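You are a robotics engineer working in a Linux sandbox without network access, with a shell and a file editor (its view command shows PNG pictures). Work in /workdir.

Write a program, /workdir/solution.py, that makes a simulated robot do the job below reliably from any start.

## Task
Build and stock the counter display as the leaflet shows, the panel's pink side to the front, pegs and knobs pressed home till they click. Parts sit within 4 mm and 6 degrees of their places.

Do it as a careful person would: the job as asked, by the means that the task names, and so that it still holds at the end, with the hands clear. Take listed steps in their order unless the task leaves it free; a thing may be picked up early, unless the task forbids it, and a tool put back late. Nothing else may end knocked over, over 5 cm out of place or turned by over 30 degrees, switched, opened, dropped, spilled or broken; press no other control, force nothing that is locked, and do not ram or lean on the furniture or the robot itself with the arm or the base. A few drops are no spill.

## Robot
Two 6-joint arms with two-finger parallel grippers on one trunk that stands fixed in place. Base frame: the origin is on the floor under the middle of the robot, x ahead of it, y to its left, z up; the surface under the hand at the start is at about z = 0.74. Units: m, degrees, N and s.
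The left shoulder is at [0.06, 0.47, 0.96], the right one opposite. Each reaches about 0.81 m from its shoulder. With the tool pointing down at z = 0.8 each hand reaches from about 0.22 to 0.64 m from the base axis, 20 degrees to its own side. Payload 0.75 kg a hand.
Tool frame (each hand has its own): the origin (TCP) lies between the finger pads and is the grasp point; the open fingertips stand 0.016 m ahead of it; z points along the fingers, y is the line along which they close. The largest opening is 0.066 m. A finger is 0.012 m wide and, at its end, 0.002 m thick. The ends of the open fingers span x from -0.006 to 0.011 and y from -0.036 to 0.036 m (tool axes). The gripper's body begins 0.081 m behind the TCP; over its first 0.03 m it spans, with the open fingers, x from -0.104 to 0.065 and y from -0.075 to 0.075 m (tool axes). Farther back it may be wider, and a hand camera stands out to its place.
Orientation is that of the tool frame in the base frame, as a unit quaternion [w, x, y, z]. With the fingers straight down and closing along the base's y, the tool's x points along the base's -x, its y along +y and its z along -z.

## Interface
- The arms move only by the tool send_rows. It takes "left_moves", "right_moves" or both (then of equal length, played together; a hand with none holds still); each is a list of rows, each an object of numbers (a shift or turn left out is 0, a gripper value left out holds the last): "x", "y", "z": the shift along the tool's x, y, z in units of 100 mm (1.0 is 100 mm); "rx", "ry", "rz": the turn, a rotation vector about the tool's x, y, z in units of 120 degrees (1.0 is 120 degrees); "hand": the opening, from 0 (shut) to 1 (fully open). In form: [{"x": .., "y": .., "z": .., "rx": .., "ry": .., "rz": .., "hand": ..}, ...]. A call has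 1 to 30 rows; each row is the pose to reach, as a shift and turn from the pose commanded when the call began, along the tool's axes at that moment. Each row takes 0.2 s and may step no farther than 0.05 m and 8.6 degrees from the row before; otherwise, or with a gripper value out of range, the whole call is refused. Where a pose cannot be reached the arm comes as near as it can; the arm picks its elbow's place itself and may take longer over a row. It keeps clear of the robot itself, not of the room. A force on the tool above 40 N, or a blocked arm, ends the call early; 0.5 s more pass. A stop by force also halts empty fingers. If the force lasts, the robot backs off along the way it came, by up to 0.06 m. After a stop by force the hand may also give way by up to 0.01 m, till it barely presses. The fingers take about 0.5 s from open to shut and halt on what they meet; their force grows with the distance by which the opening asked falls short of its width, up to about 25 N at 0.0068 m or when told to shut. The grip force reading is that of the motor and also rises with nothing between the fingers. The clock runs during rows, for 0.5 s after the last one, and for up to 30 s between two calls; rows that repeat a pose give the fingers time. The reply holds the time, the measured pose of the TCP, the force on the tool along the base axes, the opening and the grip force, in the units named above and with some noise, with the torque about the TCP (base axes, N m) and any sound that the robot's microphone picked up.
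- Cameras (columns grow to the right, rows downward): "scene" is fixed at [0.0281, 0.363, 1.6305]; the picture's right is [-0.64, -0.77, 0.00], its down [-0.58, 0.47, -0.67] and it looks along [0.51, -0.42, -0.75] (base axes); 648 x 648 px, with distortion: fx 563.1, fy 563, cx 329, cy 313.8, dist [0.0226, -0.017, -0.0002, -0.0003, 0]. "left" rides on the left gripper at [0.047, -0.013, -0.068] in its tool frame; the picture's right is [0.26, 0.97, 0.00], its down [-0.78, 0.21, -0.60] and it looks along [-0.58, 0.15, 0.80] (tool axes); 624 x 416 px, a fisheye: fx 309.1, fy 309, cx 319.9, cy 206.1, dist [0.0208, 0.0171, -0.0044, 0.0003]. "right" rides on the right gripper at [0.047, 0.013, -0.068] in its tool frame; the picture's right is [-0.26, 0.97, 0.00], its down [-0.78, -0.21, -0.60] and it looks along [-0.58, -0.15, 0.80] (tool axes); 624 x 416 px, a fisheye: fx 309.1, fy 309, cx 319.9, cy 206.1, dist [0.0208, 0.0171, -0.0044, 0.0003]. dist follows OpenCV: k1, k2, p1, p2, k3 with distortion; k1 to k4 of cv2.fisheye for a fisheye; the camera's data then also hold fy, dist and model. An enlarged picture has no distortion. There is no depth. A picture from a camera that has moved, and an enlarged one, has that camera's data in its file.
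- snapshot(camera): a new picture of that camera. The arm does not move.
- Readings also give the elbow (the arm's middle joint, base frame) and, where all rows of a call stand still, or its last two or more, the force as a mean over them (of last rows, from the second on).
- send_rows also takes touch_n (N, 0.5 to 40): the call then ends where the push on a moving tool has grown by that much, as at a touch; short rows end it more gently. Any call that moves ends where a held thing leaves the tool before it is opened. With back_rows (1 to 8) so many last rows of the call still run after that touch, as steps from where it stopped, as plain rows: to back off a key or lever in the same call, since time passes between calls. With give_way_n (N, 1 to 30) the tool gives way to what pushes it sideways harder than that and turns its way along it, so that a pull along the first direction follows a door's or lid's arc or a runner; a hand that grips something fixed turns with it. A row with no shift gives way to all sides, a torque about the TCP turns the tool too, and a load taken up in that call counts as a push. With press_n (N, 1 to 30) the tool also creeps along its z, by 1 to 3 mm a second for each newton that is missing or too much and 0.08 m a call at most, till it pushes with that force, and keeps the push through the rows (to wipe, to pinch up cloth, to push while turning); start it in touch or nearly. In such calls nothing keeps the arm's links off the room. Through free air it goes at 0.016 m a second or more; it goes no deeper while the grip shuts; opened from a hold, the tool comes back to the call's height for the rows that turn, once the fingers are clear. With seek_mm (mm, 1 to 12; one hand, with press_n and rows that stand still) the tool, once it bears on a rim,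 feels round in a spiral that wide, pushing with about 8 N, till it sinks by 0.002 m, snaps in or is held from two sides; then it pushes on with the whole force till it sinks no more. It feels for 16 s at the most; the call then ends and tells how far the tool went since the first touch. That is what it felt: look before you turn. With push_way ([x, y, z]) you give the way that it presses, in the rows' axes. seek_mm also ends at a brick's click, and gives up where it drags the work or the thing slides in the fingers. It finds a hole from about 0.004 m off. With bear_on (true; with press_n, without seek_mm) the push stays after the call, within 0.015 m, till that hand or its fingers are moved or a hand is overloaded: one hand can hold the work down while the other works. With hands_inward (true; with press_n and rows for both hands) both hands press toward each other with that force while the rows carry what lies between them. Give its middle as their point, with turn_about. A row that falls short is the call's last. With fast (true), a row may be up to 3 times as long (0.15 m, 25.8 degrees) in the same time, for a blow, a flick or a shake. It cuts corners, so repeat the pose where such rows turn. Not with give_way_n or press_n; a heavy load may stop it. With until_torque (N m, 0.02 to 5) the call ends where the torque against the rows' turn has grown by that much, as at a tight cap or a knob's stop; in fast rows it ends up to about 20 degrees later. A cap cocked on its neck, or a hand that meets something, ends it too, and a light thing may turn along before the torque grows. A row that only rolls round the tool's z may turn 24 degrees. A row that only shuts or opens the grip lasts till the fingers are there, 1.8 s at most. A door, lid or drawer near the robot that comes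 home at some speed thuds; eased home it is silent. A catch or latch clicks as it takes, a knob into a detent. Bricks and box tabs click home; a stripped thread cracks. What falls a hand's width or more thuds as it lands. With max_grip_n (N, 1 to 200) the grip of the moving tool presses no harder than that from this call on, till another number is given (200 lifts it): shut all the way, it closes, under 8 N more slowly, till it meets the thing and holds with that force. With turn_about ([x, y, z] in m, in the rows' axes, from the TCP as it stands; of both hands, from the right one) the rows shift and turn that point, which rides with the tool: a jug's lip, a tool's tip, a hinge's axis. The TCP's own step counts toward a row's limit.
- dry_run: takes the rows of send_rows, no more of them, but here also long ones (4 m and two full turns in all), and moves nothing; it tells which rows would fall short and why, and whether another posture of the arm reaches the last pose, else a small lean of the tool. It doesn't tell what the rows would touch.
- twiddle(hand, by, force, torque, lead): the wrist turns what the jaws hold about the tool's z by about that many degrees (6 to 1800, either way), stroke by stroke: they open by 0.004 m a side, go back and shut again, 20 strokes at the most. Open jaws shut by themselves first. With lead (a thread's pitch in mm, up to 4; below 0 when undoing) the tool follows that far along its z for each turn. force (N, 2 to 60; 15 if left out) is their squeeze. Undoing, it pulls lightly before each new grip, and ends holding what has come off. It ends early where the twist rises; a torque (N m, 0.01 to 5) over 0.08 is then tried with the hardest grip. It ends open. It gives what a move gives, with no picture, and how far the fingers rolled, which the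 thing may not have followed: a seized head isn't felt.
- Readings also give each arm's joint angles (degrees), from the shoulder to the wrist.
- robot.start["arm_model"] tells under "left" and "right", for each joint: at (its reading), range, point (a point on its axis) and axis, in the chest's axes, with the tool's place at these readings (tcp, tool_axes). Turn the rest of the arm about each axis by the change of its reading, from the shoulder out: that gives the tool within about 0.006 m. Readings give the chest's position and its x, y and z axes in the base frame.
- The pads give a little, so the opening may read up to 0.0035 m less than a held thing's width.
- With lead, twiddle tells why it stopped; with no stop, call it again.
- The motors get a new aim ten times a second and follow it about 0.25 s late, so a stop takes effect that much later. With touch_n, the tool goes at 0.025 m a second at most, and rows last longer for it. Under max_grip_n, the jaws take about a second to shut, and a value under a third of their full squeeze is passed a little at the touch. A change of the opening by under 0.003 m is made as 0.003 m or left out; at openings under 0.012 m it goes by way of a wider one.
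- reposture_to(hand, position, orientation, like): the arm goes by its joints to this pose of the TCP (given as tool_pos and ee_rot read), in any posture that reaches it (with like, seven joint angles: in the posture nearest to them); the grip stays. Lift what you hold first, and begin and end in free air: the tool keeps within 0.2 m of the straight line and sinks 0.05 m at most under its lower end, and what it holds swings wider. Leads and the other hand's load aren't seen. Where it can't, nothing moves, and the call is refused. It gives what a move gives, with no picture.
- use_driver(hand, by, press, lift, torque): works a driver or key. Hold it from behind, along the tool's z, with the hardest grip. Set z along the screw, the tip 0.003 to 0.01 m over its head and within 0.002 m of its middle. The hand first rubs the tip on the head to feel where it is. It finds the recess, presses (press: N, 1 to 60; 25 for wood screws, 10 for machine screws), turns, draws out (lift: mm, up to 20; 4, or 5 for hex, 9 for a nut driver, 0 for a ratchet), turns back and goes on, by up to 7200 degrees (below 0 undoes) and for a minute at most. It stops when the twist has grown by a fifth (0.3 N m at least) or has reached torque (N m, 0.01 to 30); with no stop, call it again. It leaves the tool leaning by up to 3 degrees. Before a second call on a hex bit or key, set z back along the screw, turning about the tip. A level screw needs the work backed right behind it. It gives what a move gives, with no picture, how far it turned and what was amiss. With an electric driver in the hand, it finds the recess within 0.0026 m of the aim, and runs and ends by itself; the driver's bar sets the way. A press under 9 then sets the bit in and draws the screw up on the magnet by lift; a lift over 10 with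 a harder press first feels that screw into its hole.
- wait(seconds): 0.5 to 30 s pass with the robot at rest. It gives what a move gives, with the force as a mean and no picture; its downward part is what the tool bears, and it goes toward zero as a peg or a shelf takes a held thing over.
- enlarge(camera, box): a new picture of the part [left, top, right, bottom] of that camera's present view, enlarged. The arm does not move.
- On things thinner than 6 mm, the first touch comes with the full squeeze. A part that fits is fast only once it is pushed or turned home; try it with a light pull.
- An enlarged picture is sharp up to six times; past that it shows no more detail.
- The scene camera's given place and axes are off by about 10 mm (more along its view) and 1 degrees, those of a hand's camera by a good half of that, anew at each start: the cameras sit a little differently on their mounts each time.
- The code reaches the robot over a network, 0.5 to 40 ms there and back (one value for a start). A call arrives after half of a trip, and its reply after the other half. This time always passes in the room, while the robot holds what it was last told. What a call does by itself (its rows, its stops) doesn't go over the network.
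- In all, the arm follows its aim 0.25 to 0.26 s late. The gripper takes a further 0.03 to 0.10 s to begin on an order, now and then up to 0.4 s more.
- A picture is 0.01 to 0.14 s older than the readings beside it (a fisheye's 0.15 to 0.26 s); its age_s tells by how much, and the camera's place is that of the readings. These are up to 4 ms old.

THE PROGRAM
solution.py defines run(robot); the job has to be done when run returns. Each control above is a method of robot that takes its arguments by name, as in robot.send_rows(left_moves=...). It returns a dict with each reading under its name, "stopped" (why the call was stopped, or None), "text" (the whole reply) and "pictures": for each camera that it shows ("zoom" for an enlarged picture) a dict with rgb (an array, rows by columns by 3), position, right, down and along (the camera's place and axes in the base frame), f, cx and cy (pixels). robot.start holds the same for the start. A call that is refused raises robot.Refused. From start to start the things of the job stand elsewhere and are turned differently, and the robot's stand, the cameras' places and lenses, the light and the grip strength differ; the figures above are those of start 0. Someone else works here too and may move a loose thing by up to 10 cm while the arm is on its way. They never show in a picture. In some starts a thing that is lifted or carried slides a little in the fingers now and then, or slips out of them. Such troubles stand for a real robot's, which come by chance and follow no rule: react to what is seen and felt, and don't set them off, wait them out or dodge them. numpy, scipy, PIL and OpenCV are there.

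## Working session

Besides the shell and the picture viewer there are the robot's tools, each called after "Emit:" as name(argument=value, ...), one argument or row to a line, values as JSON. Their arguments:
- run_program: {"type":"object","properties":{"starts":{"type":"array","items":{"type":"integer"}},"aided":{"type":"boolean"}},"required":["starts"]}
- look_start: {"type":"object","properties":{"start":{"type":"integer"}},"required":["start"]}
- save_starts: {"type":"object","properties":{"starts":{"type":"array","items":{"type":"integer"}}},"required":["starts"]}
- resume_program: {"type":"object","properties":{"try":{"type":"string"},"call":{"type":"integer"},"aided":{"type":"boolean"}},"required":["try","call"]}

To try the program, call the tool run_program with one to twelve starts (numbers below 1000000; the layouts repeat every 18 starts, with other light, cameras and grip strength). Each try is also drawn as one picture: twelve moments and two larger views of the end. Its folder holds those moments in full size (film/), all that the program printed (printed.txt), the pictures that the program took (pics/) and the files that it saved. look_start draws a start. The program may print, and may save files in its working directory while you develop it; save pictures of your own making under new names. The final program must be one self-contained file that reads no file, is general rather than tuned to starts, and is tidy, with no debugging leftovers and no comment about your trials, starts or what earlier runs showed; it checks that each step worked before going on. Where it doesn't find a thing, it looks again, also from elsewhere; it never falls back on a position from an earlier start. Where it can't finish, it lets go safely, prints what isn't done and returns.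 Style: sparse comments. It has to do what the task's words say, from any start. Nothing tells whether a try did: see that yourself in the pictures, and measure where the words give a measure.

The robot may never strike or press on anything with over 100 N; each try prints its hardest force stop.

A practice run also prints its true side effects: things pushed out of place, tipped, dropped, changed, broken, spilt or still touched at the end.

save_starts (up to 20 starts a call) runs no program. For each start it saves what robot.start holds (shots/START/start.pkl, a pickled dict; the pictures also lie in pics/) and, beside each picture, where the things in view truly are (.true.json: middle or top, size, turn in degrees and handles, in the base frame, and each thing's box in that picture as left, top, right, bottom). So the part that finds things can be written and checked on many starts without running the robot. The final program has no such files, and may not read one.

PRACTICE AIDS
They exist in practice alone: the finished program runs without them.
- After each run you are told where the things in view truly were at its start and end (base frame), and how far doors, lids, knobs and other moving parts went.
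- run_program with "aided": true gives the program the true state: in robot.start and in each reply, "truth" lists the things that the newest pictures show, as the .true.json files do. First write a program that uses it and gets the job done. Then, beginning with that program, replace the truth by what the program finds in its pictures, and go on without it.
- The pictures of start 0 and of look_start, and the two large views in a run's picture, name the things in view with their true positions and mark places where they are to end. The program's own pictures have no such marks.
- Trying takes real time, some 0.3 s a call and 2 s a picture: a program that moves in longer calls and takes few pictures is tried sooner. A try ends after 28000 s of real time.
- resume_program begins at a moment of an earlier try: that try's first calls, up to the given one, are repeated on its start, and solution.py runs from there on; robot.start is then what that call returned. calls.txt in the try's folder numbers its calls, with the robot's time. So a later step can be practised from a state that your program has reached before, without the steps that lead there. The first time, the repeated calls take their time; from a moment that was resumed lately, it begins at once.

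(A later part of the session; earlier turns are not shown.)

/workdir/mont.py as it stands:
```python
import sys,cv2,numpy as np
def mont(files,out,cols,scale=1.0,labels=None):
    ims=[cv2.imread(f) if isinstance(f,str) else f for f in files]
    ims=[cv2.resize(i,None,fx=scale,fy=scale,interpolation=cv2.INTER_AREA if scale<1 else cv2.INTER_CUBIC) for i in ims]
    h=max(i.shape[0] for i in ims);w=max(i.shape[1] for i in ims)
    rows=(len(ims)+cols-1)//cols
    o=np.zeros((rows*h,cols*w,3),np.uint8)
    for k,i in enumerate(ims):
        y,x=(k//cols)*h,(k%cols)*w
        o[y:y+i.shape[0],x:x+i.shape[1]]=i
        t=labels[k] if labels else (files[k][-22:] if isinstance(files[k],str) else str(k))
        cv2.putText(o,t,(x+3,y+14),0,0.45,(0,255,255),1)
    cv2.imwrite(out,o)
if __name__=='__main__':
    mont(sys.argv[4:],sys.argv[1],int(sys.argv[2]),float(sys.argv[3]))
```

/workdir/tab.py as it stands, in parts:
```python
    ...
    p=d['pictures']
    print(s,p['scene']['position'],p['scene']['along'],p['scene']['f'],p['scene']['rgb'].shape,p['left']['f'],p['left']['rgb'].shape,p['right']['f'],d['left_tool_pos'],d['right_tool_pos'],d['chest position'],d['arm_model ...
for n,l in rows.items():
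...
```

Emit:
run_program(
  starts=[3],
  aided=true,
)

```text
start 3: the program ran to its end; ended at 0 s after 9 calls; force stops 0; side effects: none; picture: runs/003_start3/film.png
truly, at the start (base frame, m): display base middle [0.566, -0.106, 0.757], turned -87.0 degrees; grooved post middle [0.555, 0.28, 0.854], turned -180.0 degrees; grooved post middle [0.555, 0.21, 0.854], turned -180.0 degrees; pink peg panel middle [0.746, 0.2, 0.81], turned -90.0 degrees; header sign middle [0.695, 0.2, 0.769], turned -90.0 degrees; red hair tie card middle [0.625, -0.442, 0.784], turned -90.0 degrees; yellow hair tie card middle [0.565, -0.358, 0.784], turned -90.0 degrees; blue hair tie card middle [0.625, -0.358, 0.784], turned -90.0 degrees; purple hair tie card middle [0.565, -0.442, 0.784], turned -90.0 degrees; black elastics tub middle [0.41, -0.153, 0.761], turned 78.0 degrees; orange elastics tub middle [0.589, 0.129, 0.761], turned -105.0 degrees; green elastics tub middle [0.328, -0.154, 0.761], turned -139.0 degrees; pink post knob middle [0.46, 0.248, 0.76], turned -90.0 degrees; pink post knob middle [0.361, 0.002, 0.752], turned 44.0 degrees; display peg middle [0.466, -0.331, 0.761], turned -90.0 degrees; display peg middle [0.466, -0.377, 0.761], turned -90.0 degrees
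truly, at the end (base frame, m): display base middle [0.566, -0.106, 0.757], turned -87.0 degrees; grooved post middle [0.555, 0.28, 0.854], turned -180.0 degrees; grooved post middle [0.555, 0.21, 0.854], turned -180.0 degrees; pink peg panel middle [0.746, 0.2, 0.81], turned -90.0 degrees; header sign middle [0.695, 0.2, 0.769], turned -90.0 degrees; red hair tie card middle [0.625, -0.442, 0.784], turned -90.0 degrees; yellow hair tie card middle [0.565, -0.358, 0.784], turned -90.0 degrees; blue hair tie card middle [0.625, -0.358, 0.784], turned -90.0 degrees; purple hair tie card middle [0.565, -0.442, 0.784], turned -90.0 degrees; black elastics tub middle [0.41, -0.153, 0.761], turned 78.0 degrees; orange elastics tub middle [0.589, 0.129, 0.761], turned -105.0 degrees; green elastics tub middle [0.328, -0.154, 0.761], turned -139.0 degrees; pink post knob middle [0.46, 0.248, 0.76], turned -90.0 degrees; pink post knob middle [0.361, 0.002, 0.752], turned 44.0 degrees; display peg middle [0.466, -0.331, 0.761], turned -90.0 degrees; display peg middle [0.466, -0.377, 0.761], turned -90.0 degrees
d cy of its own
scene [220, 80, 350, 210] {'position': array([0.2597, 0.8643, 1.5676]), 'right': array([-0.939, -0.344,  0.   ]), 'down': array([-0.2001,  0.5462, -0.8134]), 'along': array([ 0.2798, -0.7638, -0.5817]), 'f': 4405.1, 'cx': 543.1, 'cy': 1164.6, 'age_s': 0.045, 'rgb': (648, 648, 3)} ['zoom'] 0.532151460647583
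4.99 times; it has an f, cx and cy of its own
scene [150, 190, 280, 320] {'position': array([0.2597, 0.8643, 1.5676]), 'right': array([-0.939, -0.344,  0.   ]), 'down': array([-0.2001,  0.5462, -0.8134]), 'along': array([ 0.2798, -0.7638, -0.5817]), 'f': 4405.1, 'cx': 892.0, 'cy': 616.9, 'age_s': 0.021, 'rgb': (648, 648, 3)} ['zoom'] 0.5152685642242432
4.99 times; it has an f, cx and cy of its own
scene [250, 170, 380, 300] {'position': array([0.2597, 0.8643, 1.5676]), 'right': array([-0.939, -0.344,  0.   ]), 'down': array([-0.2001,  0.5462, -0.8134]), 'along': array([ 0.2798, -0.7638, -0.5817]), 'f': 4405.1, 'cx': 393.7, 'cy': 716.8, 'age_s': 0.041, 'rgb': (648, 648, 3)} ['zoom'] 0.5857329368591309
4.99 times; it has an f, cx and cy of its own
scene [340, 180, 500, 340] {'position': array([0.2597, 0.8643, 1.5676]), 'right': array([-0.939, -0.344,  0.   ]), 'down': array([-0.2001,  0.5462, -0.8134]), 'along': array([ 0.2798, -0.7638, -0.5817]), 'f': 3577.9, 'cx': -44.5, 'cy': 541.6, 'age_s': 0.018, 'rgb': (648, 648, 3)} ['zoom'] 1.9513952732086182
4.05 times; it has an f, cx and cy of its own
scene [240, 270, 440, 470] {'position': array([0.2597, 0.8643, 1.5676]), 'right': array([-0.939, -0.344,  0.   ]), 'down': array([-0.2001,  0.5462, -0.8134]), 'along': array([ 0.2798, -0.7638, -0.5817]), 'f': 2862.6, 'cx': 288.2, 'cy': 141.8, 'age_s': 0.028, 'rgb': (648, 648, 3)} ['zoom'] 0.6465282440185547
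3.24 times; it has an f, cx and cy of its own
scene [200, 360, 310, 470] {'position': array([0.2597, 0.8643, 1.5676]), 'right': array([-0.939, -0.344,  0.   ]), 'down': array([-0.2001,  0.5462, -0.8134]), 'along': array([ 0.2798, -0.7638, -0.5817]), 'f': 5204.0, 'cx': 759.5, 'cy': -271.9, 'age_s': 0.048, 'rgb': (648, 648, 3)} ['zoom'] 0.6304080486297607
5.89 times; it has an f, cx and cy of its own
scene [40, 320, 260, 600] {'position': array([0.2597, 0.8643, 1.5676]), 'right': array([-0.939, -0.344,  0.   ]), 'down': array([-0.2001,  0.5462, -0.8134]), 'along': array([ 0.2798, -0.7638, -0.5817]), 'f': 2048.6, 'cx': 738.1, 'cy': -14.5, 'age_s': 0.025, 'rgb': (648, 648, 3)} ['zoom'] 0.6295764446258545
2.32 times; it has an f, cx and cy of its own
```

```bash
cd /workdir; ls runs/003_start3 runs/003_start3/*/; head -c 5000 runs/003_start3/printed.txt; cat runs/003_start3/calls.txt; python3 mont.py v/a.png 2 1.0 runs/003_start3/pics/00{2,3,4,5}_zoom.png;python3 mont.py v/b.png 2 1.0 runs/003_start3/pics/00{6,7,8,9}_zoom.png
```

```text
runs/003_start3:
calls.txt
film
film.png
pics
printed.txt
solution.py

runs/003_start3/film/:
00_0s.png
01_0s.png
02_0s.png
03_0s.png
04_0s.png
05_0s.png
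06_0s.png
07_0s.png
08_0s.png
09_0s.png
10_0s.png
11_0s.png

runs/003_start3/pics/:
000_left.json
000_left.png
000_right.json
000_right.png
000_scene.json
000_scene.png
001_zoom.json
001_zoom.png
002_zoom.json
002_zoom.png
003_zoom.json
003_zoom.png
004_zoom.json
004_zoom.png
005_zoom.json
005_zoom.png
006_zoom.json
006_zoom.png
007_zoom.json
007_zoom.png
008_zoom.json
008_zoom.png
009_zoom.json
009_zoom.png
['Refused', 'start']
[{'name': 'display base', 'centre': [0.566, -0.106, 0.757], 'size': [0.33, 0.15, 0.034], 'yaw': -87.0, 'tilt': 0, 'foot_top_z': [0.74, 0.774]}, {'name': 'grooved post', 'centre': [0.555, 0.28, 0.854], 'size': [0.024, 0.022, 0.221], 'yaw': -180.0, 'tilt': 0, 'foot_top_z': [0.744, 0.965]}, {'name': 'grooved post', 'centre': [0.555, 0.21, 0.854], 'size': [0.024, 0.022, 0.221], 'yaw': -180.0, 'tilt': 0, 'foot_top_z': [0.744, 0.965]}, {'name': 'pink peg panel', 'centre': [0.746, 0.2, 0.81], 'size': [0.273, 0.132, 0.005], 'yaw': -90.0, 'tilt': 92, 'foot_top_z': [0.744, 0.876]}, {'name': 'header sign', 'centre': [0.695, 0.2, 0.769], 'size': [0.273, 0.005, 0.05], 'yaw': -90.0, 'tilt': 0, 'foot_top_z': [0.744, 0.794]}, {'name': 'red hair tie card', 'centre': [0.625, -0.442, 0.784], 'size': [0.056, 0.01, 0.082], 'yaw': -90.0, 'tilt': 0, 'foot_top_z': [0.743, 0.825]}, {'name': 'yellow hair tie card', 'centre': [0.565, -0.358, 0.784], 'size': [0.056, 0.01, 0.082], 'yaw': -90.0, 'tilt': 0, 'foot_top_z': [0.743, 0.825]}, {'name': 'blue hair tie card', 'centre': [0.625, -0.358, 0.784], 'size': [0.056, 0.01, 0.082], 'yaw': -90.0, 'tilt': 0, 'foot_top_z': [0.743, 0.825]}, {'name': 'purple hair tie card', 'centre': [0.565, -0.442, 0.784], 'size': [0.056, 0.01, 0.082], 'yaw': -90.0, 'tilt': 0, 'foot_top_z': [0.743, 0.825]}, {'name': 'black elastics tub', 'centre':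 [0.41, -0.153, 0.761], 'size': [0.042, 0.042, 0.042], 'yaw': 78.0, 'tilt': 0, 'foot_top_z': [0.74, 0.782]}, {'name': 'orange elastics tub', 'centre': [0.589, 0.129, 0.761], 'size': [0.042, 0.042, 0.042], 'yaw': -105.0, 'tilt': 0, 'foot_top_z': [0.74, 0.782]}, {'name': 'green elastics tub', 'centre': [0.328, -0.154, 0.761], 'size': [0.042, 0.042, 0.042], 'yaw': -139.0, 'tilt': 0, 'foot_top_z': [0.74, 0.782]}, {'name': 'pink post knob', 'centre': [0.46, 0.248, 0.76], 'size': [0.028, 0.028, 0.025], 'yaw': -90.0, 'tilt': 0, 'foot_top_z': [0.748, 0.773]}, {'name': 'pink post knob', 'centre': [0.361, 0.002, 0.752], 'size': [0.028, 0.028, 0.025], 'yaw': 44.0, 'tilt': 0, 'foot_top_z': [0.74, 0.765]}, {'name': 'display peg', 'centre': [0.466, -0.331, 0.761], 'size': [0.019, 0.019, 0.06], 'yaw': -90.0, 'tilt': 90, 'foot_top_z': [0.751, 0.771]}, {'name': 'display peg', 'centre': [0.466, -0.377, 0.761], 'size': [0.019, 0.019, 0.06], 'yaw': -90.0, 'tilt': 90, 'foot_top_z': [0.751, 0.771]}]
scene [44, 0, 404, 360] {'position': array([0.2597, 0.8643, 1.5676]), 'right': array([-0.939, -0.344,  0.   ]), 'down': array([-0.2001,  0.5462, -0.8134]), 'along': array([ 0.2798, -0.7638, -0.5817]), 'f': 1592.8, 'cx': 512.7, 'cy': 564.4, 'age_s': 0.048, 'rgb': (648, 648, 3)} ['zoom'] 0.8562088012695312
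1.80 times; it has an f, cx and cy of its own
scene [120, 80, 250, 210] {'position': array([0.2597, 0.8643, 1.5676]), 'right': array([-0.939, -0.344,  0.   ]), 'down': array([-0.2001,  0.5462, -0.8134]), 'along': array([ 0.2798, -0.7638, -0.5817]), 'f': 4410.7, 'cx': 1041.8, 'cy': 1165.3, 'age_s': 0.025, 'rgb': (648, 648, 3)} ['zoom'] 0.5367839336395264
4.99 times; it has an f, cx and cy of its own
scene [220, 80, 350, 210] {'position': array([0.2597, 0.8643, 1.5676]), 'right': array([-0.939, -0.344,  0.   ]), 'down': array([-0.2001,  0.5462, -0.8134]), 'along': array([ 0.2798, -0.7638, -0.5817]), 'f': 4405.1, 'cx': 543.1, 'cy': 1164.6, 'age_s': 0.045, 'rgb': (648, 648, 3)} ['zoom'] 0.532151460647583
4.99 times; it has an f, cx and cy of its own
scene [150, 190, 280, 320] {'position': array([0.2597, 0.8643, 1.5676]), 'right': array([-0.939, -0.344,  0.   ]), 'down': array([-0.2001,  0.5462, -0.8134]), 'along': array([ 0.2798, -0.7638, -0.5817]), 'f': 4405.1, 'cx': 892.0, 'cy': 616.9, 'age_s': 0.021, 'rgb': (648, 648, 3)} ['zoom'] 0.5152685642242432
4.99 times; it has an f, cx and cy of its own
scene [250, 170, 380, 300] {'position': array([0.2597, 0.8643, 1.5676]), 'right': array([-0.939, -0.344,  0.   ]), 'down': array([-0.2001,  0.5462, -0.8134]), 'along': array([ 0.2798, -0.7638, -0.5817]), 'f': 4405.1, 'cx': 393.7, 'cy': 716.8, 'age_s': 0.041, 'rgb': (648, 648, 3)} ['zoom'] 0.5857329368591309
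4.99 times; it has an f, cx and cy of its own
scene [340, 180, 500, 340] {'position': array([0.2597, 0.8643, 1.5676]), 'right': array([-0.939, -0.344,  0.   ]), 'down': array([-0.2001,  0.5462, -0.8134]), 'along': array([ 0.2798, -0.7638, -0.5817]), 'f': 3577.9, 'cx': -44.5, 'cy': 541.6, 'age_s': 0.018, 'rgb': (648, 648, 3)} ['zoom'] 1.9513952732086182
4.05 times; it has an f, cx and cy of its own
scene [240, 270, 440, 470] {'position': array([0.2597, 0.8643, 1.5676]), 'right': array([-0.939, -0.344,  0.   ]), 'down': array([-0.2001,  0.5462, -0.8134]), 'along': array([ 0.2798, -0.7638, -0.5817]), 'f': 2862.6, 'cx': 288.2, 'cy': 141.8, 'age_s': 0.028, 'rgb': (648, 648, 3)} ['zoom'] 0.6465282440185547
3.24 times; it has an f, cx and cy of its own
scene [200, 360, 310, 470] {'position': array([0.2597, 0.8643, 1.5676]), 'right': array([-0.939, -0.344,  0.   ]), 'down': array([-0.20011 0.0 s enlarge
2 0.1 s enlarge
3 0.1 s enlarge
4 0.1 s enlarge
5 0.1 s enlarge
6 0.1 s enlarge
7 0.1 s enlarge
8 0.1 s enlarge
9 0.1 s enlarge
```

View /workdir/runs/003_start3/film.png

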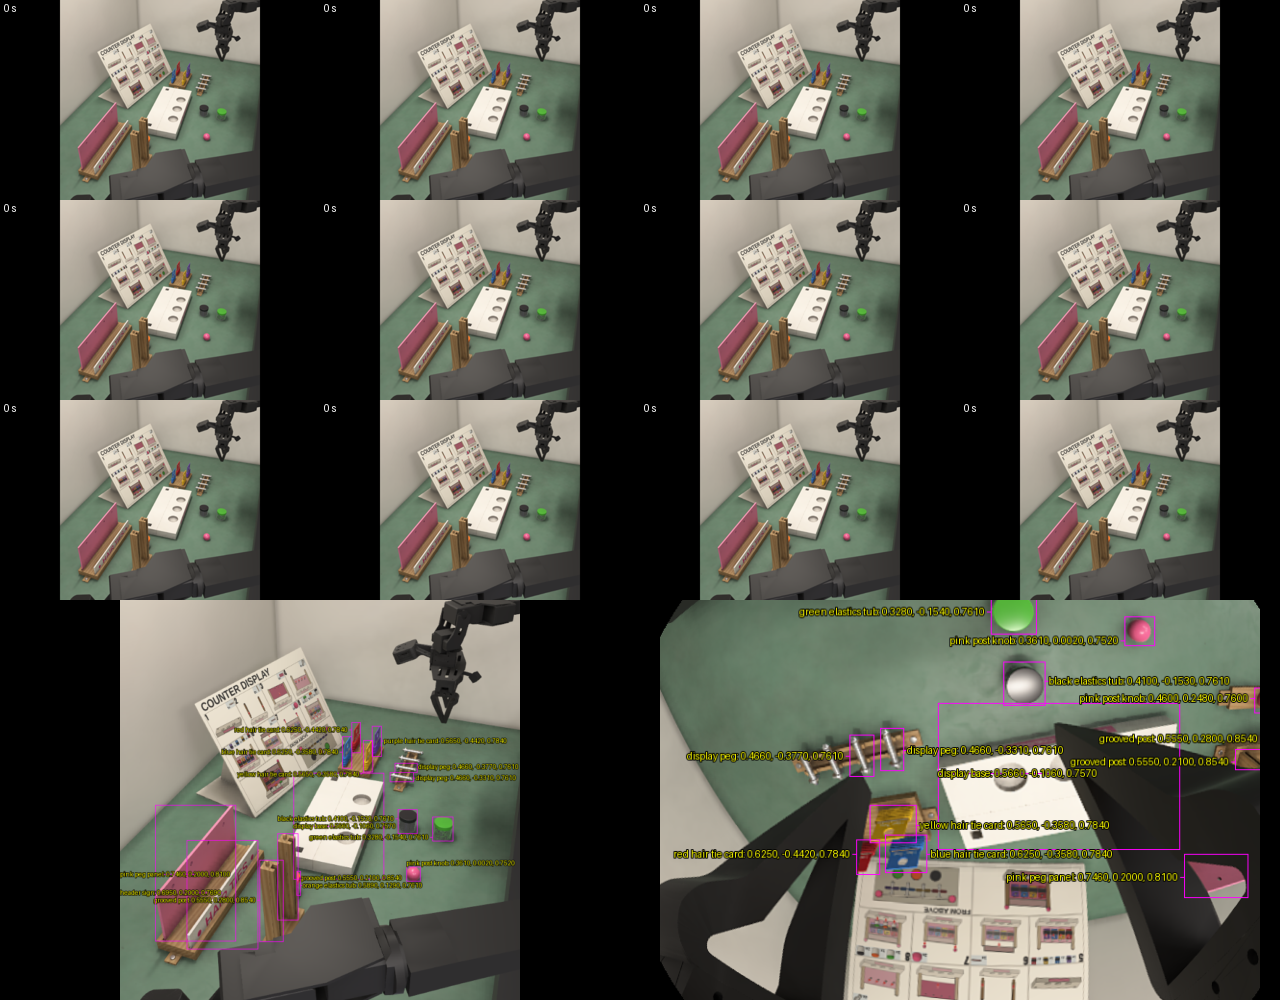

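View /workdir/v/a.png

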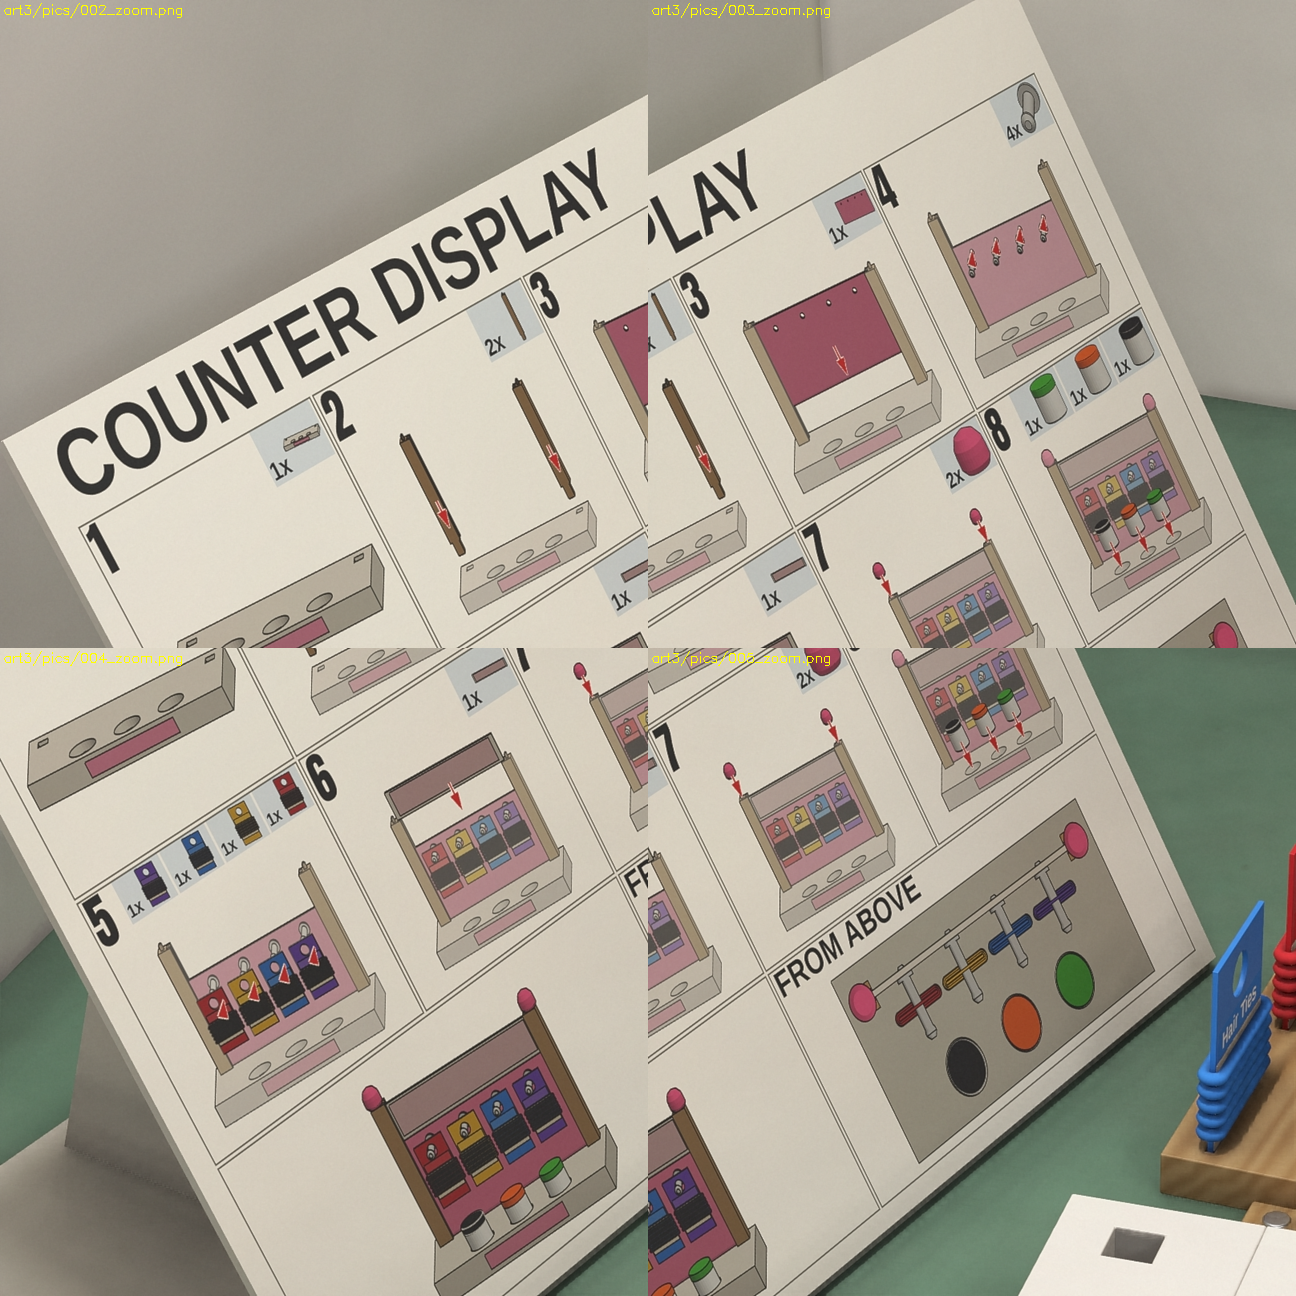

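View /workdir/v/b.png

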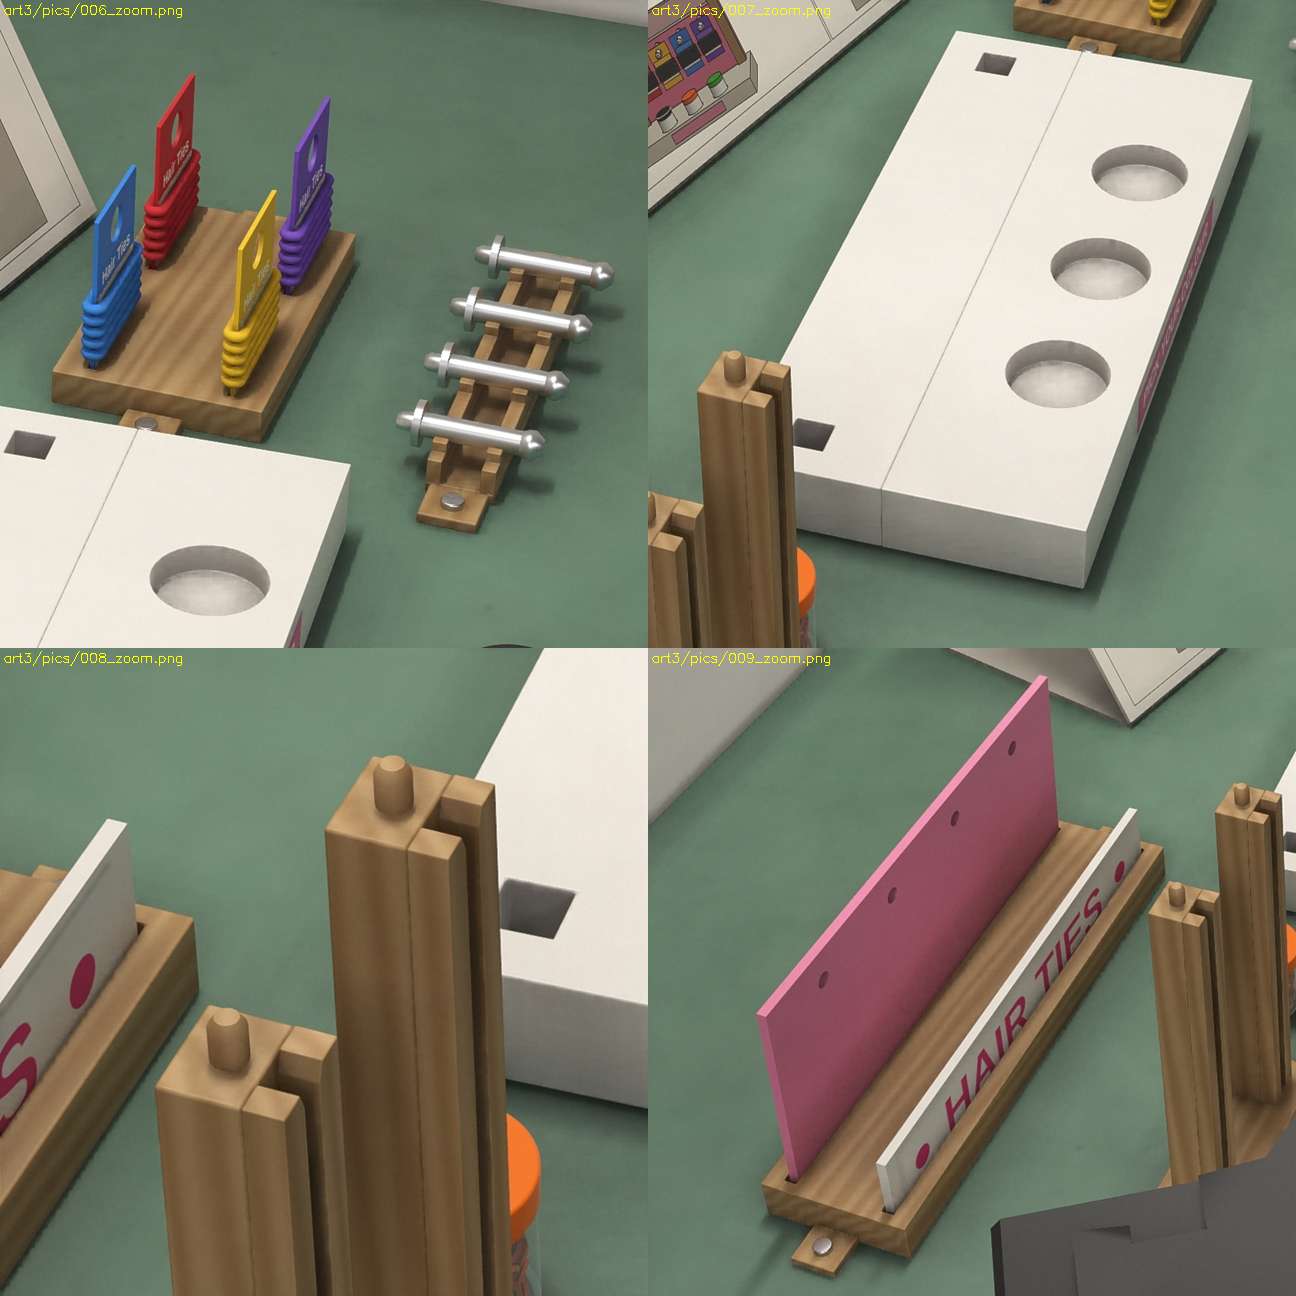

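```bash
cd /workdir; cat > solution.py <<'E'
import numpy as np, pickle, time, os, sys
def run(robot):
    print(os.getcwd(), os.listdir('.'), __file__ if '__file__' in globals() else None, os.path.exists('/workdir/mont.py'), os.cpu_count())
    def show(tag,f,**k):
        t=time.time()
        try:
            r=f(**k)
        except robot.Refused as e:
            print(tag,'REFUSED',e); return
        print('==',tag,round(time.time()-t,2),list(r), list(r.get('pictures',{})))
        print(r['text'])
        return r
    show('dry',robot.dry_run,left_moves=[dict(x=-1.0),dict(x=-2,y=1),dict(x=-4,y=2.3,z=1.5)])
    show('mv',robot.send_rows,left_moves=[dict(y=0.3*i) for i in range(1,6)])
    show('wait',robot.wait,seconds=1)
    show('snap',robot.snapshot,camera='left')
    show('rep',robot.reposture_to,hand='left',position=[0.35,0.3,1.0],orientation=[0,0,1,0])
    show('touch',robot.send_rows,left_moves=[dict(z=0.3*i,hand=0) for i in range(1,11)],touch_n=5)
    show('press',robot.send_rows,left_moves=[dict() for i in range(1,11)],press_n=10)
    show('zoom',robot.enlarge,camera='left',box=[200,100,400,300])
    show('zoom',robot.enlarge,camera='left',box=[0,0,624,416])
    show('zoom',robot.enlarge,camera='left',box=[0,100,150,200])
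E
```

```text
(no output)
```

Emit:
run_program(
  starts=[0],
)

```text
start 0: the program ran to its end; ended at 9 s after 10 calls; force stops 0; side effects: none; picture: runs/004_start0/film.png
truly, at the start (base frame, m): display base middle [0.605, -0.134, 0.757], turned -91.0 degrees; grooved post middle [0.555, 0.28, 0.854], turned -180.0 degrees; grooved post middle [0.555, 0.21, 0.854], turned -180.0 degrees; pink peg panel middle [0.746, 0.2, 0.81], turned -90.0 degrees; header sign middle [0.695, 0.2, 0.769], turned -90.0 degrees; red hair tie card middle [0.625, -0.442, 0.784], turned -90.0 degrees; yellow hair tie card middle [0.565, -0.358, 0.784], turned -90.0 degrees; blue hair tie card middle [0.625, -0.358, 0.784], turned -90.0 degrees; purple hair tie card middle [0.565, -0.442, 0.784], turned -90.0 degrees; black elastics tub middle [0.466, 0.053, 0.761], turned 86.0 degrees; orange elastics tub middle [0.322, -0.303, 0.761], turned 94.0 degrees; green elastics tub middle [0.43, -0.168, 0.761], turned 79.0 degrees; pink post knob middle [0.505, 0.294, 0.752], turned -87.0 degrees; pink post knob middle [0.532, 0.142, 0.754], turned 82.0 degrees; display peg middle [0.466, -0.331, 0.761], turned -90.0 degrees; display peg middle [0.466, -0.377, 0.761], turned -90.0 degrees
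truly, at the end (base frame, m): display base middle [0.605, -0.134, 0.757], turned -91.0 degrees; grooved post middle [0.555, 0.28, 0.854], turned -180.0 degrees; grooved post middle [0.555, 0.21, 0.854], turned -180.0 degrees; pink peg panel middle [0.746, 0.2, 0.81], turned -90.0 degrees; header sign middle [0.695, 0.2, 0.769], turned -90.0 degrees; red hair tie card middle [0.625, -0.442, 0.784], turned -90.0 degrees; yellow hair tie card middle [0.565, -0.358, 0.784], turned -90.0 degrees; blue hair tie card middle [0.625, -0.358, 0.784], turned -90.0 degrees; purple hair tie card middle [0.565, -0.442, 0.784], turned -90.0 degrees; black elastics tub middle [0.466, 0.053, 0.761], turned 86.0 degrees; orange elastics tub middle [0.322, -0.303, 0.761], turned 94.0 degrees; green elastics tub middle [0.43, -0.168, 0.761], turned 79.0 degrees; pink post knob middle [0.505, 0.293, 0.752], turned -87.0 degrees; pink post knob middle [0.532, 0.142, 0.754], turned 82.0 degrees; display peg middle [0.466, -0.331, 0.761], turned -90.0 degrees; display peg middle [0.466, -0.377, 0.761], turned -90.0 degrees
t_grasp_force: 18.1
left_joint angles: [30.3, -1.2, 0.0, 110.2, 0.1, 72.3, 30.1]
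left_elbow: [0.1062, 0.4431, 1.261]
right_tool_pos: [0.4065, -0.3292, 1.0489]
right_ee_rot: [-0.005, -0.001, 1.0, -0.001]
right_wrist_force: [-0.1, 1.1, 0.6]
right_torque: [0.01, -0.06, -0.02]
right_grip_width: 0.0659
right_grasp_force: 0.1
right_joint angles: [22.0, 3.3, 0.0, 88.2, 0.2, 89.2, 21.9]
right_elbow: [0.131, -0.4409, 1.2559]
left joints allow a turn about the tool's z of: [200.0, -140.0]
chest position: [0.0001, -0.0001, 0.9599]
chest axes: [[1.0, 0.0, 0.0], [0.0, 1.0, 0.0], [0.0, 0.0, 1.0]]
stopped in row 2 (left hand): the force on the tool changed by as much as was asked; the commanded pose now lies on the row's line, as far along as the tool got
== press 2.0 ['stopped', 'text', 't', 'left_tool_pos', 'left_ee_rot', 'left_wrist_force', 'left_mean force', 'left_torque', 'left_grip_width', 'left_grasp_force', 'left_joint angles', 'left_elbow', 'right_tool_pos', 'right_ee_rot', 'right_wrist_force', 'right_mean force', 'right_torque', 'right_grip_width', 'right_grasp_force', 'right_joint angles', 'right_elbow', "left joints allow a turn about the tool's z of", 'chest position', 'chest axes', 'pictures'] []
t: 8.7
left_tool_pos: [0.3491, 0.3012, 0.9309]
left_ee_rot: [-0.002, 0.001, 1.0, 0.0]
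left_wrist_force: [1.8, -1.1, 5.3]
left_mean force: [0.42, -0.62, 4.03]
left_torque: [0.24, 0.23, -0.01]
left_grip_width: 0.0
left_grasp_force: 18.5
left_joint angles: [30.3, 0.9, 0.0, 114.5, 0.1, 64.9, 30.1]
left_elbow: [0.115, 0.4379, 1.259]
right_tool_pos: [0.4065, -0.3292, 1.0489]
right_ee_rot: [-0.005, -0.001, 1.0, -0.001]
right_wrist_force: [0.2, 0.6, 0.1]
right_mean force: [0.36, 0.15, -0.16]
right_torque: [0.0, -0.09, 0.01]
right_grip_width: 0.0659
right_grasp_force: 0.1
right_joint angles: [22.0, 3.3, 0.0, 88.2, 0.2, 89.2, 21.9]
right_elbow: [0.131, -0.4409, 1.2559]
left joints allow a turn about the tool's z of: [200.0, -140.0]
chest position: [0.0001, -0.0001, 0.9599]
chest axes: [[1.0, 0.0, 0.0], [0.0, 1.0, 0.0], [0.0, 0.0, 1.0]]
== zoom 0.87 ['stopped', 'text', '2.87 times; it has an f, cx and cy of its own', 'pictures'] ['zoom']
2.87 times; it has an f, cx and cy of its own
== zoom 0.82 ['stopped', 'text', '0.47 times; it has an f, cx and cy of its own', 'pictures'] ['zoom']
0.47 times; it has an f, cx and cy of its own
== zoom 0.71 ['stopped', 'text', '1.93 times; it has an f, cx and cy of its own', 'pictures'] ['zoom']
1.93 times; it has an f, cx and cy of its own
```

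```bash
cd /workdir; grep -v '^right_\|^chest' runs/004_start0/printed.txt | head -90; cat runs/004_start0/calls.txt; ls runs/004_start0/pics; tail -n 3 runs/004_start0/pics/00[1-9]*.json;  python3 mont.py v/a.png 2 1.0 runs/004_start0/pics/00[1-9]*.png
```

```text
/workdir/runs/004_start0 ['.link', 'solution.py', 'printed.txt', 'pics'] solution.py True 2
== dry 0.18 ['stopped', 'text', 'left hand would fall short', 'pictures'] []
left hand would fall short: row 2, 3 (row 2: the arm is stretched; short by 0.032 m and 0.0 degrees; no clear posture reaches the last pose from here)
== mv 1.26 ['stopped', 'text', 't', 'left_tool_pos', 'left_ee_rot', 'left_wrist_force', 'left_torque', 'left_grip_width', 'left_grasp_force', 'left_joint angles', 'left_elbow', 'right_tool_pos', 'right_ee_rot', 'right_wrist_force', 'right_torque', 'right_grip_width', 'right_grasp_force', 'right_joint angles', 'right_elbow', "left joints allow a turn about the tool's z of", 'chest position', 'chest axes', 'pictures'] []
t: 1.5
left_tool_pos: [0.3422, 0.2388, 1.0086]
left_ee_rot: [-0.009, 0.001, 1.0, 0.008]
left_wrist_force: [9.2, -8.5, 2.8]
left_torque: [0.23, 0.19, 0.02]
left_grip_width: 0.0659
left_grasp_force: 0.1
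left_joint angles: [39.3, 2.7, 0.0, 96.7, 0.0, 82.1, 39.1]
left_elbow: [0.117, 0.4228, 1.2571]
left joints allow a turn about the tool's z of: [210.0, -130.0]
== wait 0.8 ['stopped', 'text', 't', 'left_tool_pos', 'left_ee_rot', 'left_wrist_force', 'left_mean force', 'left_torque', 'left_grip_width', 'left_grasp_force', 'left_joint angles', 'left_elbow', 'right_tool_pos', 'right_ee_rot', 'right_wrist_force', 'right_mean force', 'right_torque', 'right_grip_width', 'right_grasp_force', 'right_joint angles', 'right_elbow', 'chest position', 'chest axes', 'pictures'] []
t: 3.0
left_tool_pos: [0.3418, 0.2399, 1.0078]
left_ee_rot: [-0.01, 0.001, 1.0, 0.008]
left_wrist_force: [10.1, -8.8, 3.5]
left_mean force: [9.79, -9.14, 2.52]
left_torque: [0.21, 0.15, 0.02]
left_grip_width: 0.0659
left_grasp_force: 0.1
left_joint angles: [39.2, 2.6, 0.0, 96.9, 0.0, 82.0, 39.1]
left_elbow: [0.1171, 0.4241, 1.2571]
== snap 0.87 ['stopped', 'text', 'taken', 'pictures'] ['left']
taken
== rep 0.51 ['stopped', 'text', 't', 'left_tool_pos', 'left_ee_rot', 'left_wrist_force', 'left_torque', 'left_grip_width', 'left_grasp_force', 'left_joint angles', 'left_elbow', 'right_tool_pos', 'right_ee_rot', 'right_wrist_force', 'right_torque', 'right_grip_width', 'right_grasp_force', 'right_joint angles', 'right_elbow', 'chest position', 'chest axes', 'pictures'] []
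t: 4.0
left_tool_pos: [0.3497, 0.298, 0.9908]
left_ee_rot: [-0.014, 0.002, 1.0, 0.008]
left_wrist_force: [10.8, -6.9, 2.2]
left_torque: [0.06, 0.24, 0.08]
left_grip_width: 0.0659
left_grasp_force: 0.1
left_joint angles: [30.6, -1.5, 0.0, 105.2, 0.1, 78.2, 30.4]
left_elbow: [0.1048, 0.4442, 1.2611]
== touch 1.52 ['stopped', 'text', 't', 'left_tool_pos', 'left_ee_rot', 'left_wrist_force', 'left_torque', 'left_grip_width', 'left_grasp_force', 'left_joint angles', 'left_elbow', 'right_tool_pos', 'right_ee_rot', 'right_wrist_force', 'right_torque', 'right_grip_width', 'right_grasp_force', 'right_joint angles', 'right_elbow', "left joints allow a turn about the tool's z of", 'chest position', 'chest axes', 'stopped in row 2 (left hand)', 'pictures'] []
t: 6.2
left_tool_pos: [0.3468, 0.3019, 0.9641]
left_ee_rot: [-0.01, 0.001, 1.0, 0.005]
left_wrist_force: [-5.3, 2.9, -4.8]
left_torque: [-0.11, -0.25, -0.02]
left_grip_width: 0.0
left_grasp_force: 18.1
left_joint angles: [30.3, -1.2, 0.0, 110.2, 0.1, 72.3, 30.1]
left_elbow: [0.1062, 0.4431, 1.261]
left joints allow a turn about the tool's z of: [200.0, -140.0]
stopped in row 2 (left hand): the force on the tool changed by as much as was asked; the commanded pose now lies on the row's line, as far along as the tool got
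== press 2.0 ['stopped', 'text', 't', 'left_tool_pos', 'left_ee_rot', 'left_wrist_force', 'left_mean force', 'left_torque', 'left_grip_width', 'left_grasp_force', 'left_joint angles', 'left_elbow', 'right_tool_pos', 'right_ee_rot', 'right_wrist_force', 'right_mean force', 'right_torque', 'right_grip_width', 'right_grasp_force', 'right_joint angles', 'right_elbow', "left joints allow a turn about the tool's z of", 'chest position', 'chest axes', 'pictures'] []
t: 8.7
left_tool_pos: [0.3491, 0.3012, 0.9309]
left_ee_rot: [-0.002, 0.001, 1.0, 0.0]
left_wrist_force: [1.8, -1.1, 5.3]
left_mean force: [0.42, -0.62, 4.03]
left_torque: [0.24, 0.23, -0.01]
left_grip_width: 0.0
left_grasp_force: 18.5
left_joint angles: [30.3, 0.9, 0.0, 114.5, 0.1, 64.9, 30.1]
left_elbow: [0.115, 0.4379, 1.259]
left joints allow a turn about the tool's z of: [200.0, -140.0]
== zoom 0.87 ['stopped', 'text', '2.87 times; it has an f, cx and cy of its own', 'pictures'] ['zoom']
2.87 times; it has an f, cx and cy of its own
== zoom 0.82 ['stopped', 'text', '0.47 times; it has an f, cx and cy of its own', 'pictures'] ['zoom']
0.47 times; it has an f, cx and cy of its own
== zoom 0.71 ['stopped', 'text', '1.93 times; it has an f, cx and cy of its own', 'pictures'] ['zoom']
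1.93 times; it has an f, cx and cy of its own
1 0.0 s dry_run
2 1.5 s send_rows
3 3.0 s wait
4 3.1 s snapshot
5 4.0 s reposture_to
6 6.2 s send_rows
7 8.7 s send_rows
8 8.7 s enlarge
9 8.8 s enlarge
10 8.8 s enlarge
000_left.json
000_left.png
000_right.json
000_right.png
000_scene.json
000_scene.png
004_left.json
004_left.png
009_zoom.json
009_zoom.png
010_zoom.json
010_zoom.png
011_zoom.json
011_zoom.png
==> runs/004_start0/pics/004_left.json <==
{"position": [0.2955, 0.2261, 1.0773], "right": [-0.2541, 0.967, 0.0219], "down": [0.7882, 0.1939, 0.584], "along": [0.5604, 0.1656, -0.8115], "f": 309.1, "cx": 319.9, "cy": 206.1, "fy": 309.0, "dist": [0.0208, 0.0171, -0.0044, 0.0003], "model": "fisheye", "age_s": 0.24}
==> runs/004_start0/pics/009_zoom.json <==
{"position": [0.3012, 0.2884, 0.9995], "right": [-0.255, 0.9669, 0.0032], "down": [0.7786, 0.2034, 0.5936], "along": [0.5734, 0.1539, -0.8048], "f": 886.8, "cx": 377.6, "cy": 332.2, "age_s": 0.232}
```

View /workdir/v/a.png

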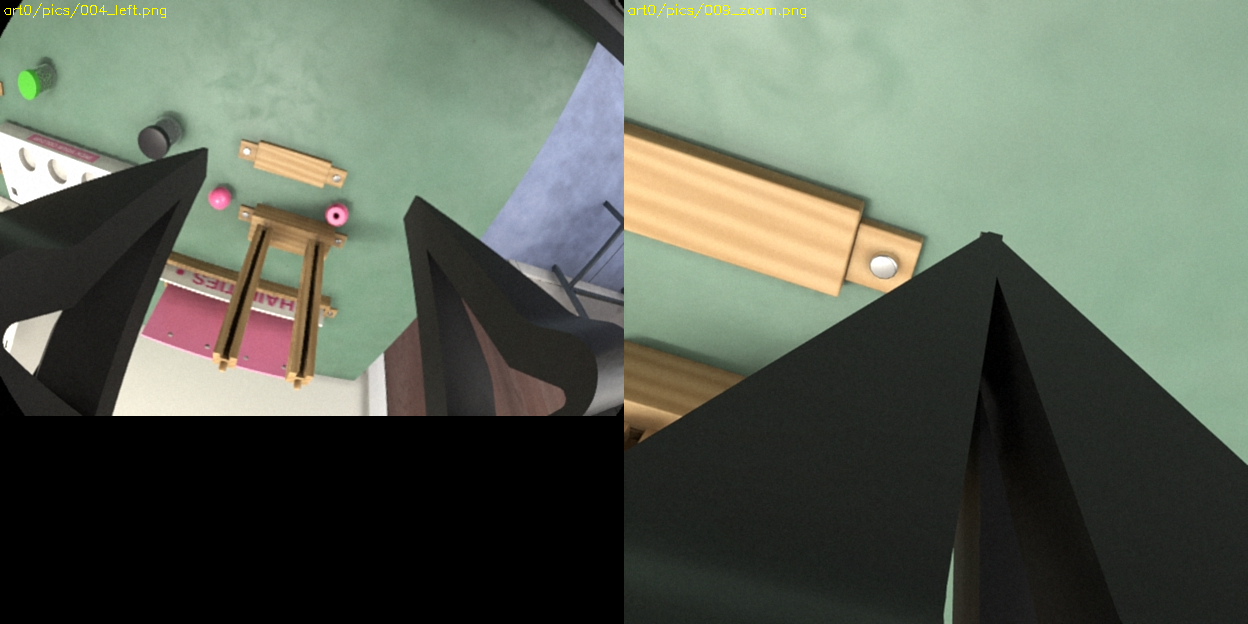

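```bash
mkdir -p /workdir/dev /workdir/data; cd /workdir; cat > dev/k0.py <<'E'
import numpy as np, pickle, time
from scipy.spatial.transform import Rotation as Rot
np.set_printoptions(precision=4,suppress=True,linewidth=170)
def rv(v): return Rot.from_rotvec(v).as_matrix()
def lg(R): return Rot.from_matrix(R).as_rotvec()
def T(R=np.eye(3),p=(0,0,0)):
    M=np.eye(4);M[:3,:3]=R;M[:3,3]=p;return M
def inv(M): return T(M[:3,:3].T,-M[:3,:3].T@M[:3,3])
def q2R(q): return Rot.from_quat([q[1],q[2],q[3],q[0]]).as_matrix()
def R2q(R):
    q=Rot.from_matrix(R).as_quat(); return [float(q[3]),float(q[0]),float(q[1]),float(q[2])]
def unit(v): v=np.array(v,float); return v/np.linalg.norm(v)
def frame(z,y,p):
    z=unit(z); y=np.array(y,float); y=unit(y-z*(y@z)); return T(np.column_stack([np.cross(y,z),y,z]),p)
def aim(p,az=0,tilt=0,roll=0):
    R=rv([0,0,np.radians(az)])@rv([0,-np.radians(tilt),0])@np.diag([-1.,1,-1])@rv([0,0,np.radians(roll)])
    return T(R,p)
J=[0,1,3,4,5,6]
class Kin:
    def __init__(s,start,side):
        m=start['arm_model'][side]; c=np.array([0,0,0.96])
        s.at=np.radians(m['at'])[J]; s.rng=np.radians(m['range'])[J]
        s.pt=np.array(m['point'])[J]+c; s.ax=np.array([unit(a) for a in np.array(m['axis'])[J]])
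        R=np.array(m['tool_axes']).T; u,_,v=np.linalg.svd(R)
        s.M=T(u@v,np.array(m['tcp'])+c)
    def chain(s,q):
        A=np.eye(4);P=[];W=[]
        for i in range(6):
            P.append(A[:3,:3]@s.pt[i]+A[:3,3]);W.append(A[:3,:3]@s.ax[i])
            R=rv(s.ax[i]*(q[i]-s.at[i])); A=A@T(R,s.pt[i]-R@s.pt[i])
        return A@s.M,np.array(P),np.array(W)
    def fk(s,q): return s.chain(q)[0]
    def jac(s,q):
        M,P,W=s.chain(q); return np.vstack([np.cross(W,M[:3,3]-P).T,W.T])
    def ik(s,G,q):
        q=np.array(q,float)
        for it in range(60):
            M,P,W=s.chain(q); Jm=np.vstack([np.cross(W,M[:3,3]-P).T,W.T*.2])
            e=np.r_[G[:3,3]-M[:3,3],.2*lg(G[:3,:3]@M[:3,:3].T)]
            if np.linalg.norm(e)<1e-6: break
            d=np.linalg.solve(Jm.T@Jm+1e-6*np.eye(6),Jm.T@e); d*=min(1,.3/abs(d).max())
            q=np.clip(q+d,s.rng[:,0],s.rng[:,1])
        return q,np.linalg.norm(e)
class Arm:
    def __init__(s,robot,side,log):
        s.r=robot;s.side=side;s.k=Kin(robot.start,side) if 'arm_model' in robot.start else None;s.log=log;s.take(robot.start);s.cmd=s.pose.copy()
    def take(s,r):
        s.last=r;s.pose=T(q2R(r[s.side+'_ee_rot']),r[s.side+'_tool_pos']);s.q=np.radians(r[s.side+'_joint angles'])[J]
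        s.F=np.array(r.get(s.side+'_mean force',r[s.side+'_wrist_force']));s.w=r[s.side+'_grip_width']
    def note(s,tag,r):
        s.take(r); s.log.append(dict(tag=tag,side=s.side,cmd=s.cmd.copy(),r={k:v for k,v in r.items() if k not in('text',)}))
        if r['stopped']: print('STOP',tag,r['stopped'])
    def rep(s,G,like=None):
        k={} if like is None else dict(like=like)
        r=s.r.reposture_to(hand=s.side,position=[float(x) for x in G[:3,3]],orientation=R2q(G[:3,:3]),**k);s.cmd=G.copy();s.note('rep',r)
    def rows(s,Gs,hand=None,tag='rows',**k):
        I=inv(s.cmd);rows=[]
        for G in Gs:
            D=I@G;v=np.degrees(lg(D[:3,:3]))/120;p=D[:3,3]*10
            row=dict(zip(['x','y','z','rx','ry','rz'],map(float,np.r_[p,v])))
            if hand is not None: row['hand']=float(hand)
            rows.append(row)
        r=s.r.send_rows(**{s.side+'_moves':rows},**k);s.cmd=Gs[-1].copy();s.note(tag,r);return r
    def go(s,G,step=.03,turn=7,hold=0,hand=None,tag='go',**k):
        A=s.cmd;w=lg(A[:3,:3].T@G[:3,:3]);d=G[:3,3]-A[:3,3]
        n=max(1,int(np.ceil(max(np.linalg.norm(d)/step,np.degrees(np.linalg.norm(w))/turn))))
        Gs=[T(A[:3,:3]@rv(w*i/n),A[:3,3]+d*i/n) for i in range(1,n+1)]+[G]*hold
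        for i in range(0,len(Gs),30): r=s.rows(Gs[i:i+30],hand,tag,**k)
        return r
    def wait(s,t): s.note('wait',s.r.wait(seconds=t))
    def err(s): return np.r_[(s.pose[:3,3]-s.cmd[:3,3])*1e3,np.degrees(lg(s.pose[:3,:3]@s.cmd[:3,:3].T))].round(2)
def proj(p,X):
    X=np.atleast_2d(X)-p['position'];c=X@np.array([p['right'],p['down'],p['along']]).T
    if p.get('model')=='fisheye':
        r=np.hypot(c[:,0],c[:,1])+1e-12;t=np.arctan2(r,c[:,2]);k=p['dist'];td=t*(1+k[0]*t**2+k[1]*t**4+k[2]*t**6+k[3]*t**8);xy=c[:,:2]*(td/r)[:,None]
    else:
        xy=c[:,:2]/c[:,2:]
        if 'dist' in p:
            k=p['dist'];r2=(xy**2).sum(1);xy=xy*(1+k[0]*r2+k[1]*r2**2)[:,None]
    return xy*[p['f'],p.get('fy',p['f'])]+[p['cx'],p['cy']]
def zoom(robot,cam,full,X,rad):
    u=proj(full,X)[0];h=max(full['rgb'].shape[1]/12,full['f']*rad/np.linalg.norm(X-full['position']));H,W=full['rgb'].shape[:2];h=min(h,H/2)
    u=np.clip(u,h,[W-h,H-h])
    return robot.enlarge(camera=cam,box=[int(u[0]-h),int(u[1]-h),int(u[0]+h),int(u[1]+h)])
E
cat > solution.py <<'E'
import sys; sys.path.insert(0,'/workdir/dev')
from k0 import *
def run(robot):
    log=[];L=Arm(robot,'left',log);R=Arm(robot,'right',log)
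    sc=robot.start['pictures']['scene']
    rng=np.random.default_rng(0)
    L.rep(aim([.36,.15,1.0],-45,20)); R.rep(aim([.4,-.2,1.0],40,30))
    for a in (L,R):
        print(a.side,a.err(),a.F)
        for i in range(4): a.wait(1); print(' wait',a.err(),a.F)
        G0=a.cmd.copy()
        for ax in range(3):
            for d in [1,2,3,4,6,8,10,8,6,4,2,0,-2,-4,-6,-8,-10,0]:
                G=G0.copy();G[ax,3]+=d*1e-3;a.go(G,hold=1);print(ax,d,((a.pose[:3,3]-G0[:3,3])*1e3).round(1),a.err(),a.F)
        for i in range(40):
            c=np.array([.4,.25 if a is L else -.25,1.02])
            s=1 if a is L else -1
            if i%4==0:
                while True:
                    G=aim(c+rng.uniform(-1,1,3)*[.06,.14,.03],-s*rng.uniform(10,70),rng.uniform(0,45),rng.uniform(-60,60))
                    if a.k.ik(G,a.q)[1]<1e-4 and a.k.ik(G,a.q)[0][2]>.5: break
            else: G=T(rv(rng.normal(size=3)*.03)@a.cmd[:3,:3],a.cmd[:3,3]+rng.normal(size=3)*.005)
            a.go(G,hold=2);print(i,a.err(),a.F)
        a.go(G0)
    pickle.dump((log,{k:v for k,v in robot.start.items() if k!='pictures'}),open('/workdir/data/ctl0.pkl','wb'))
E
```

```text
(no output)
```

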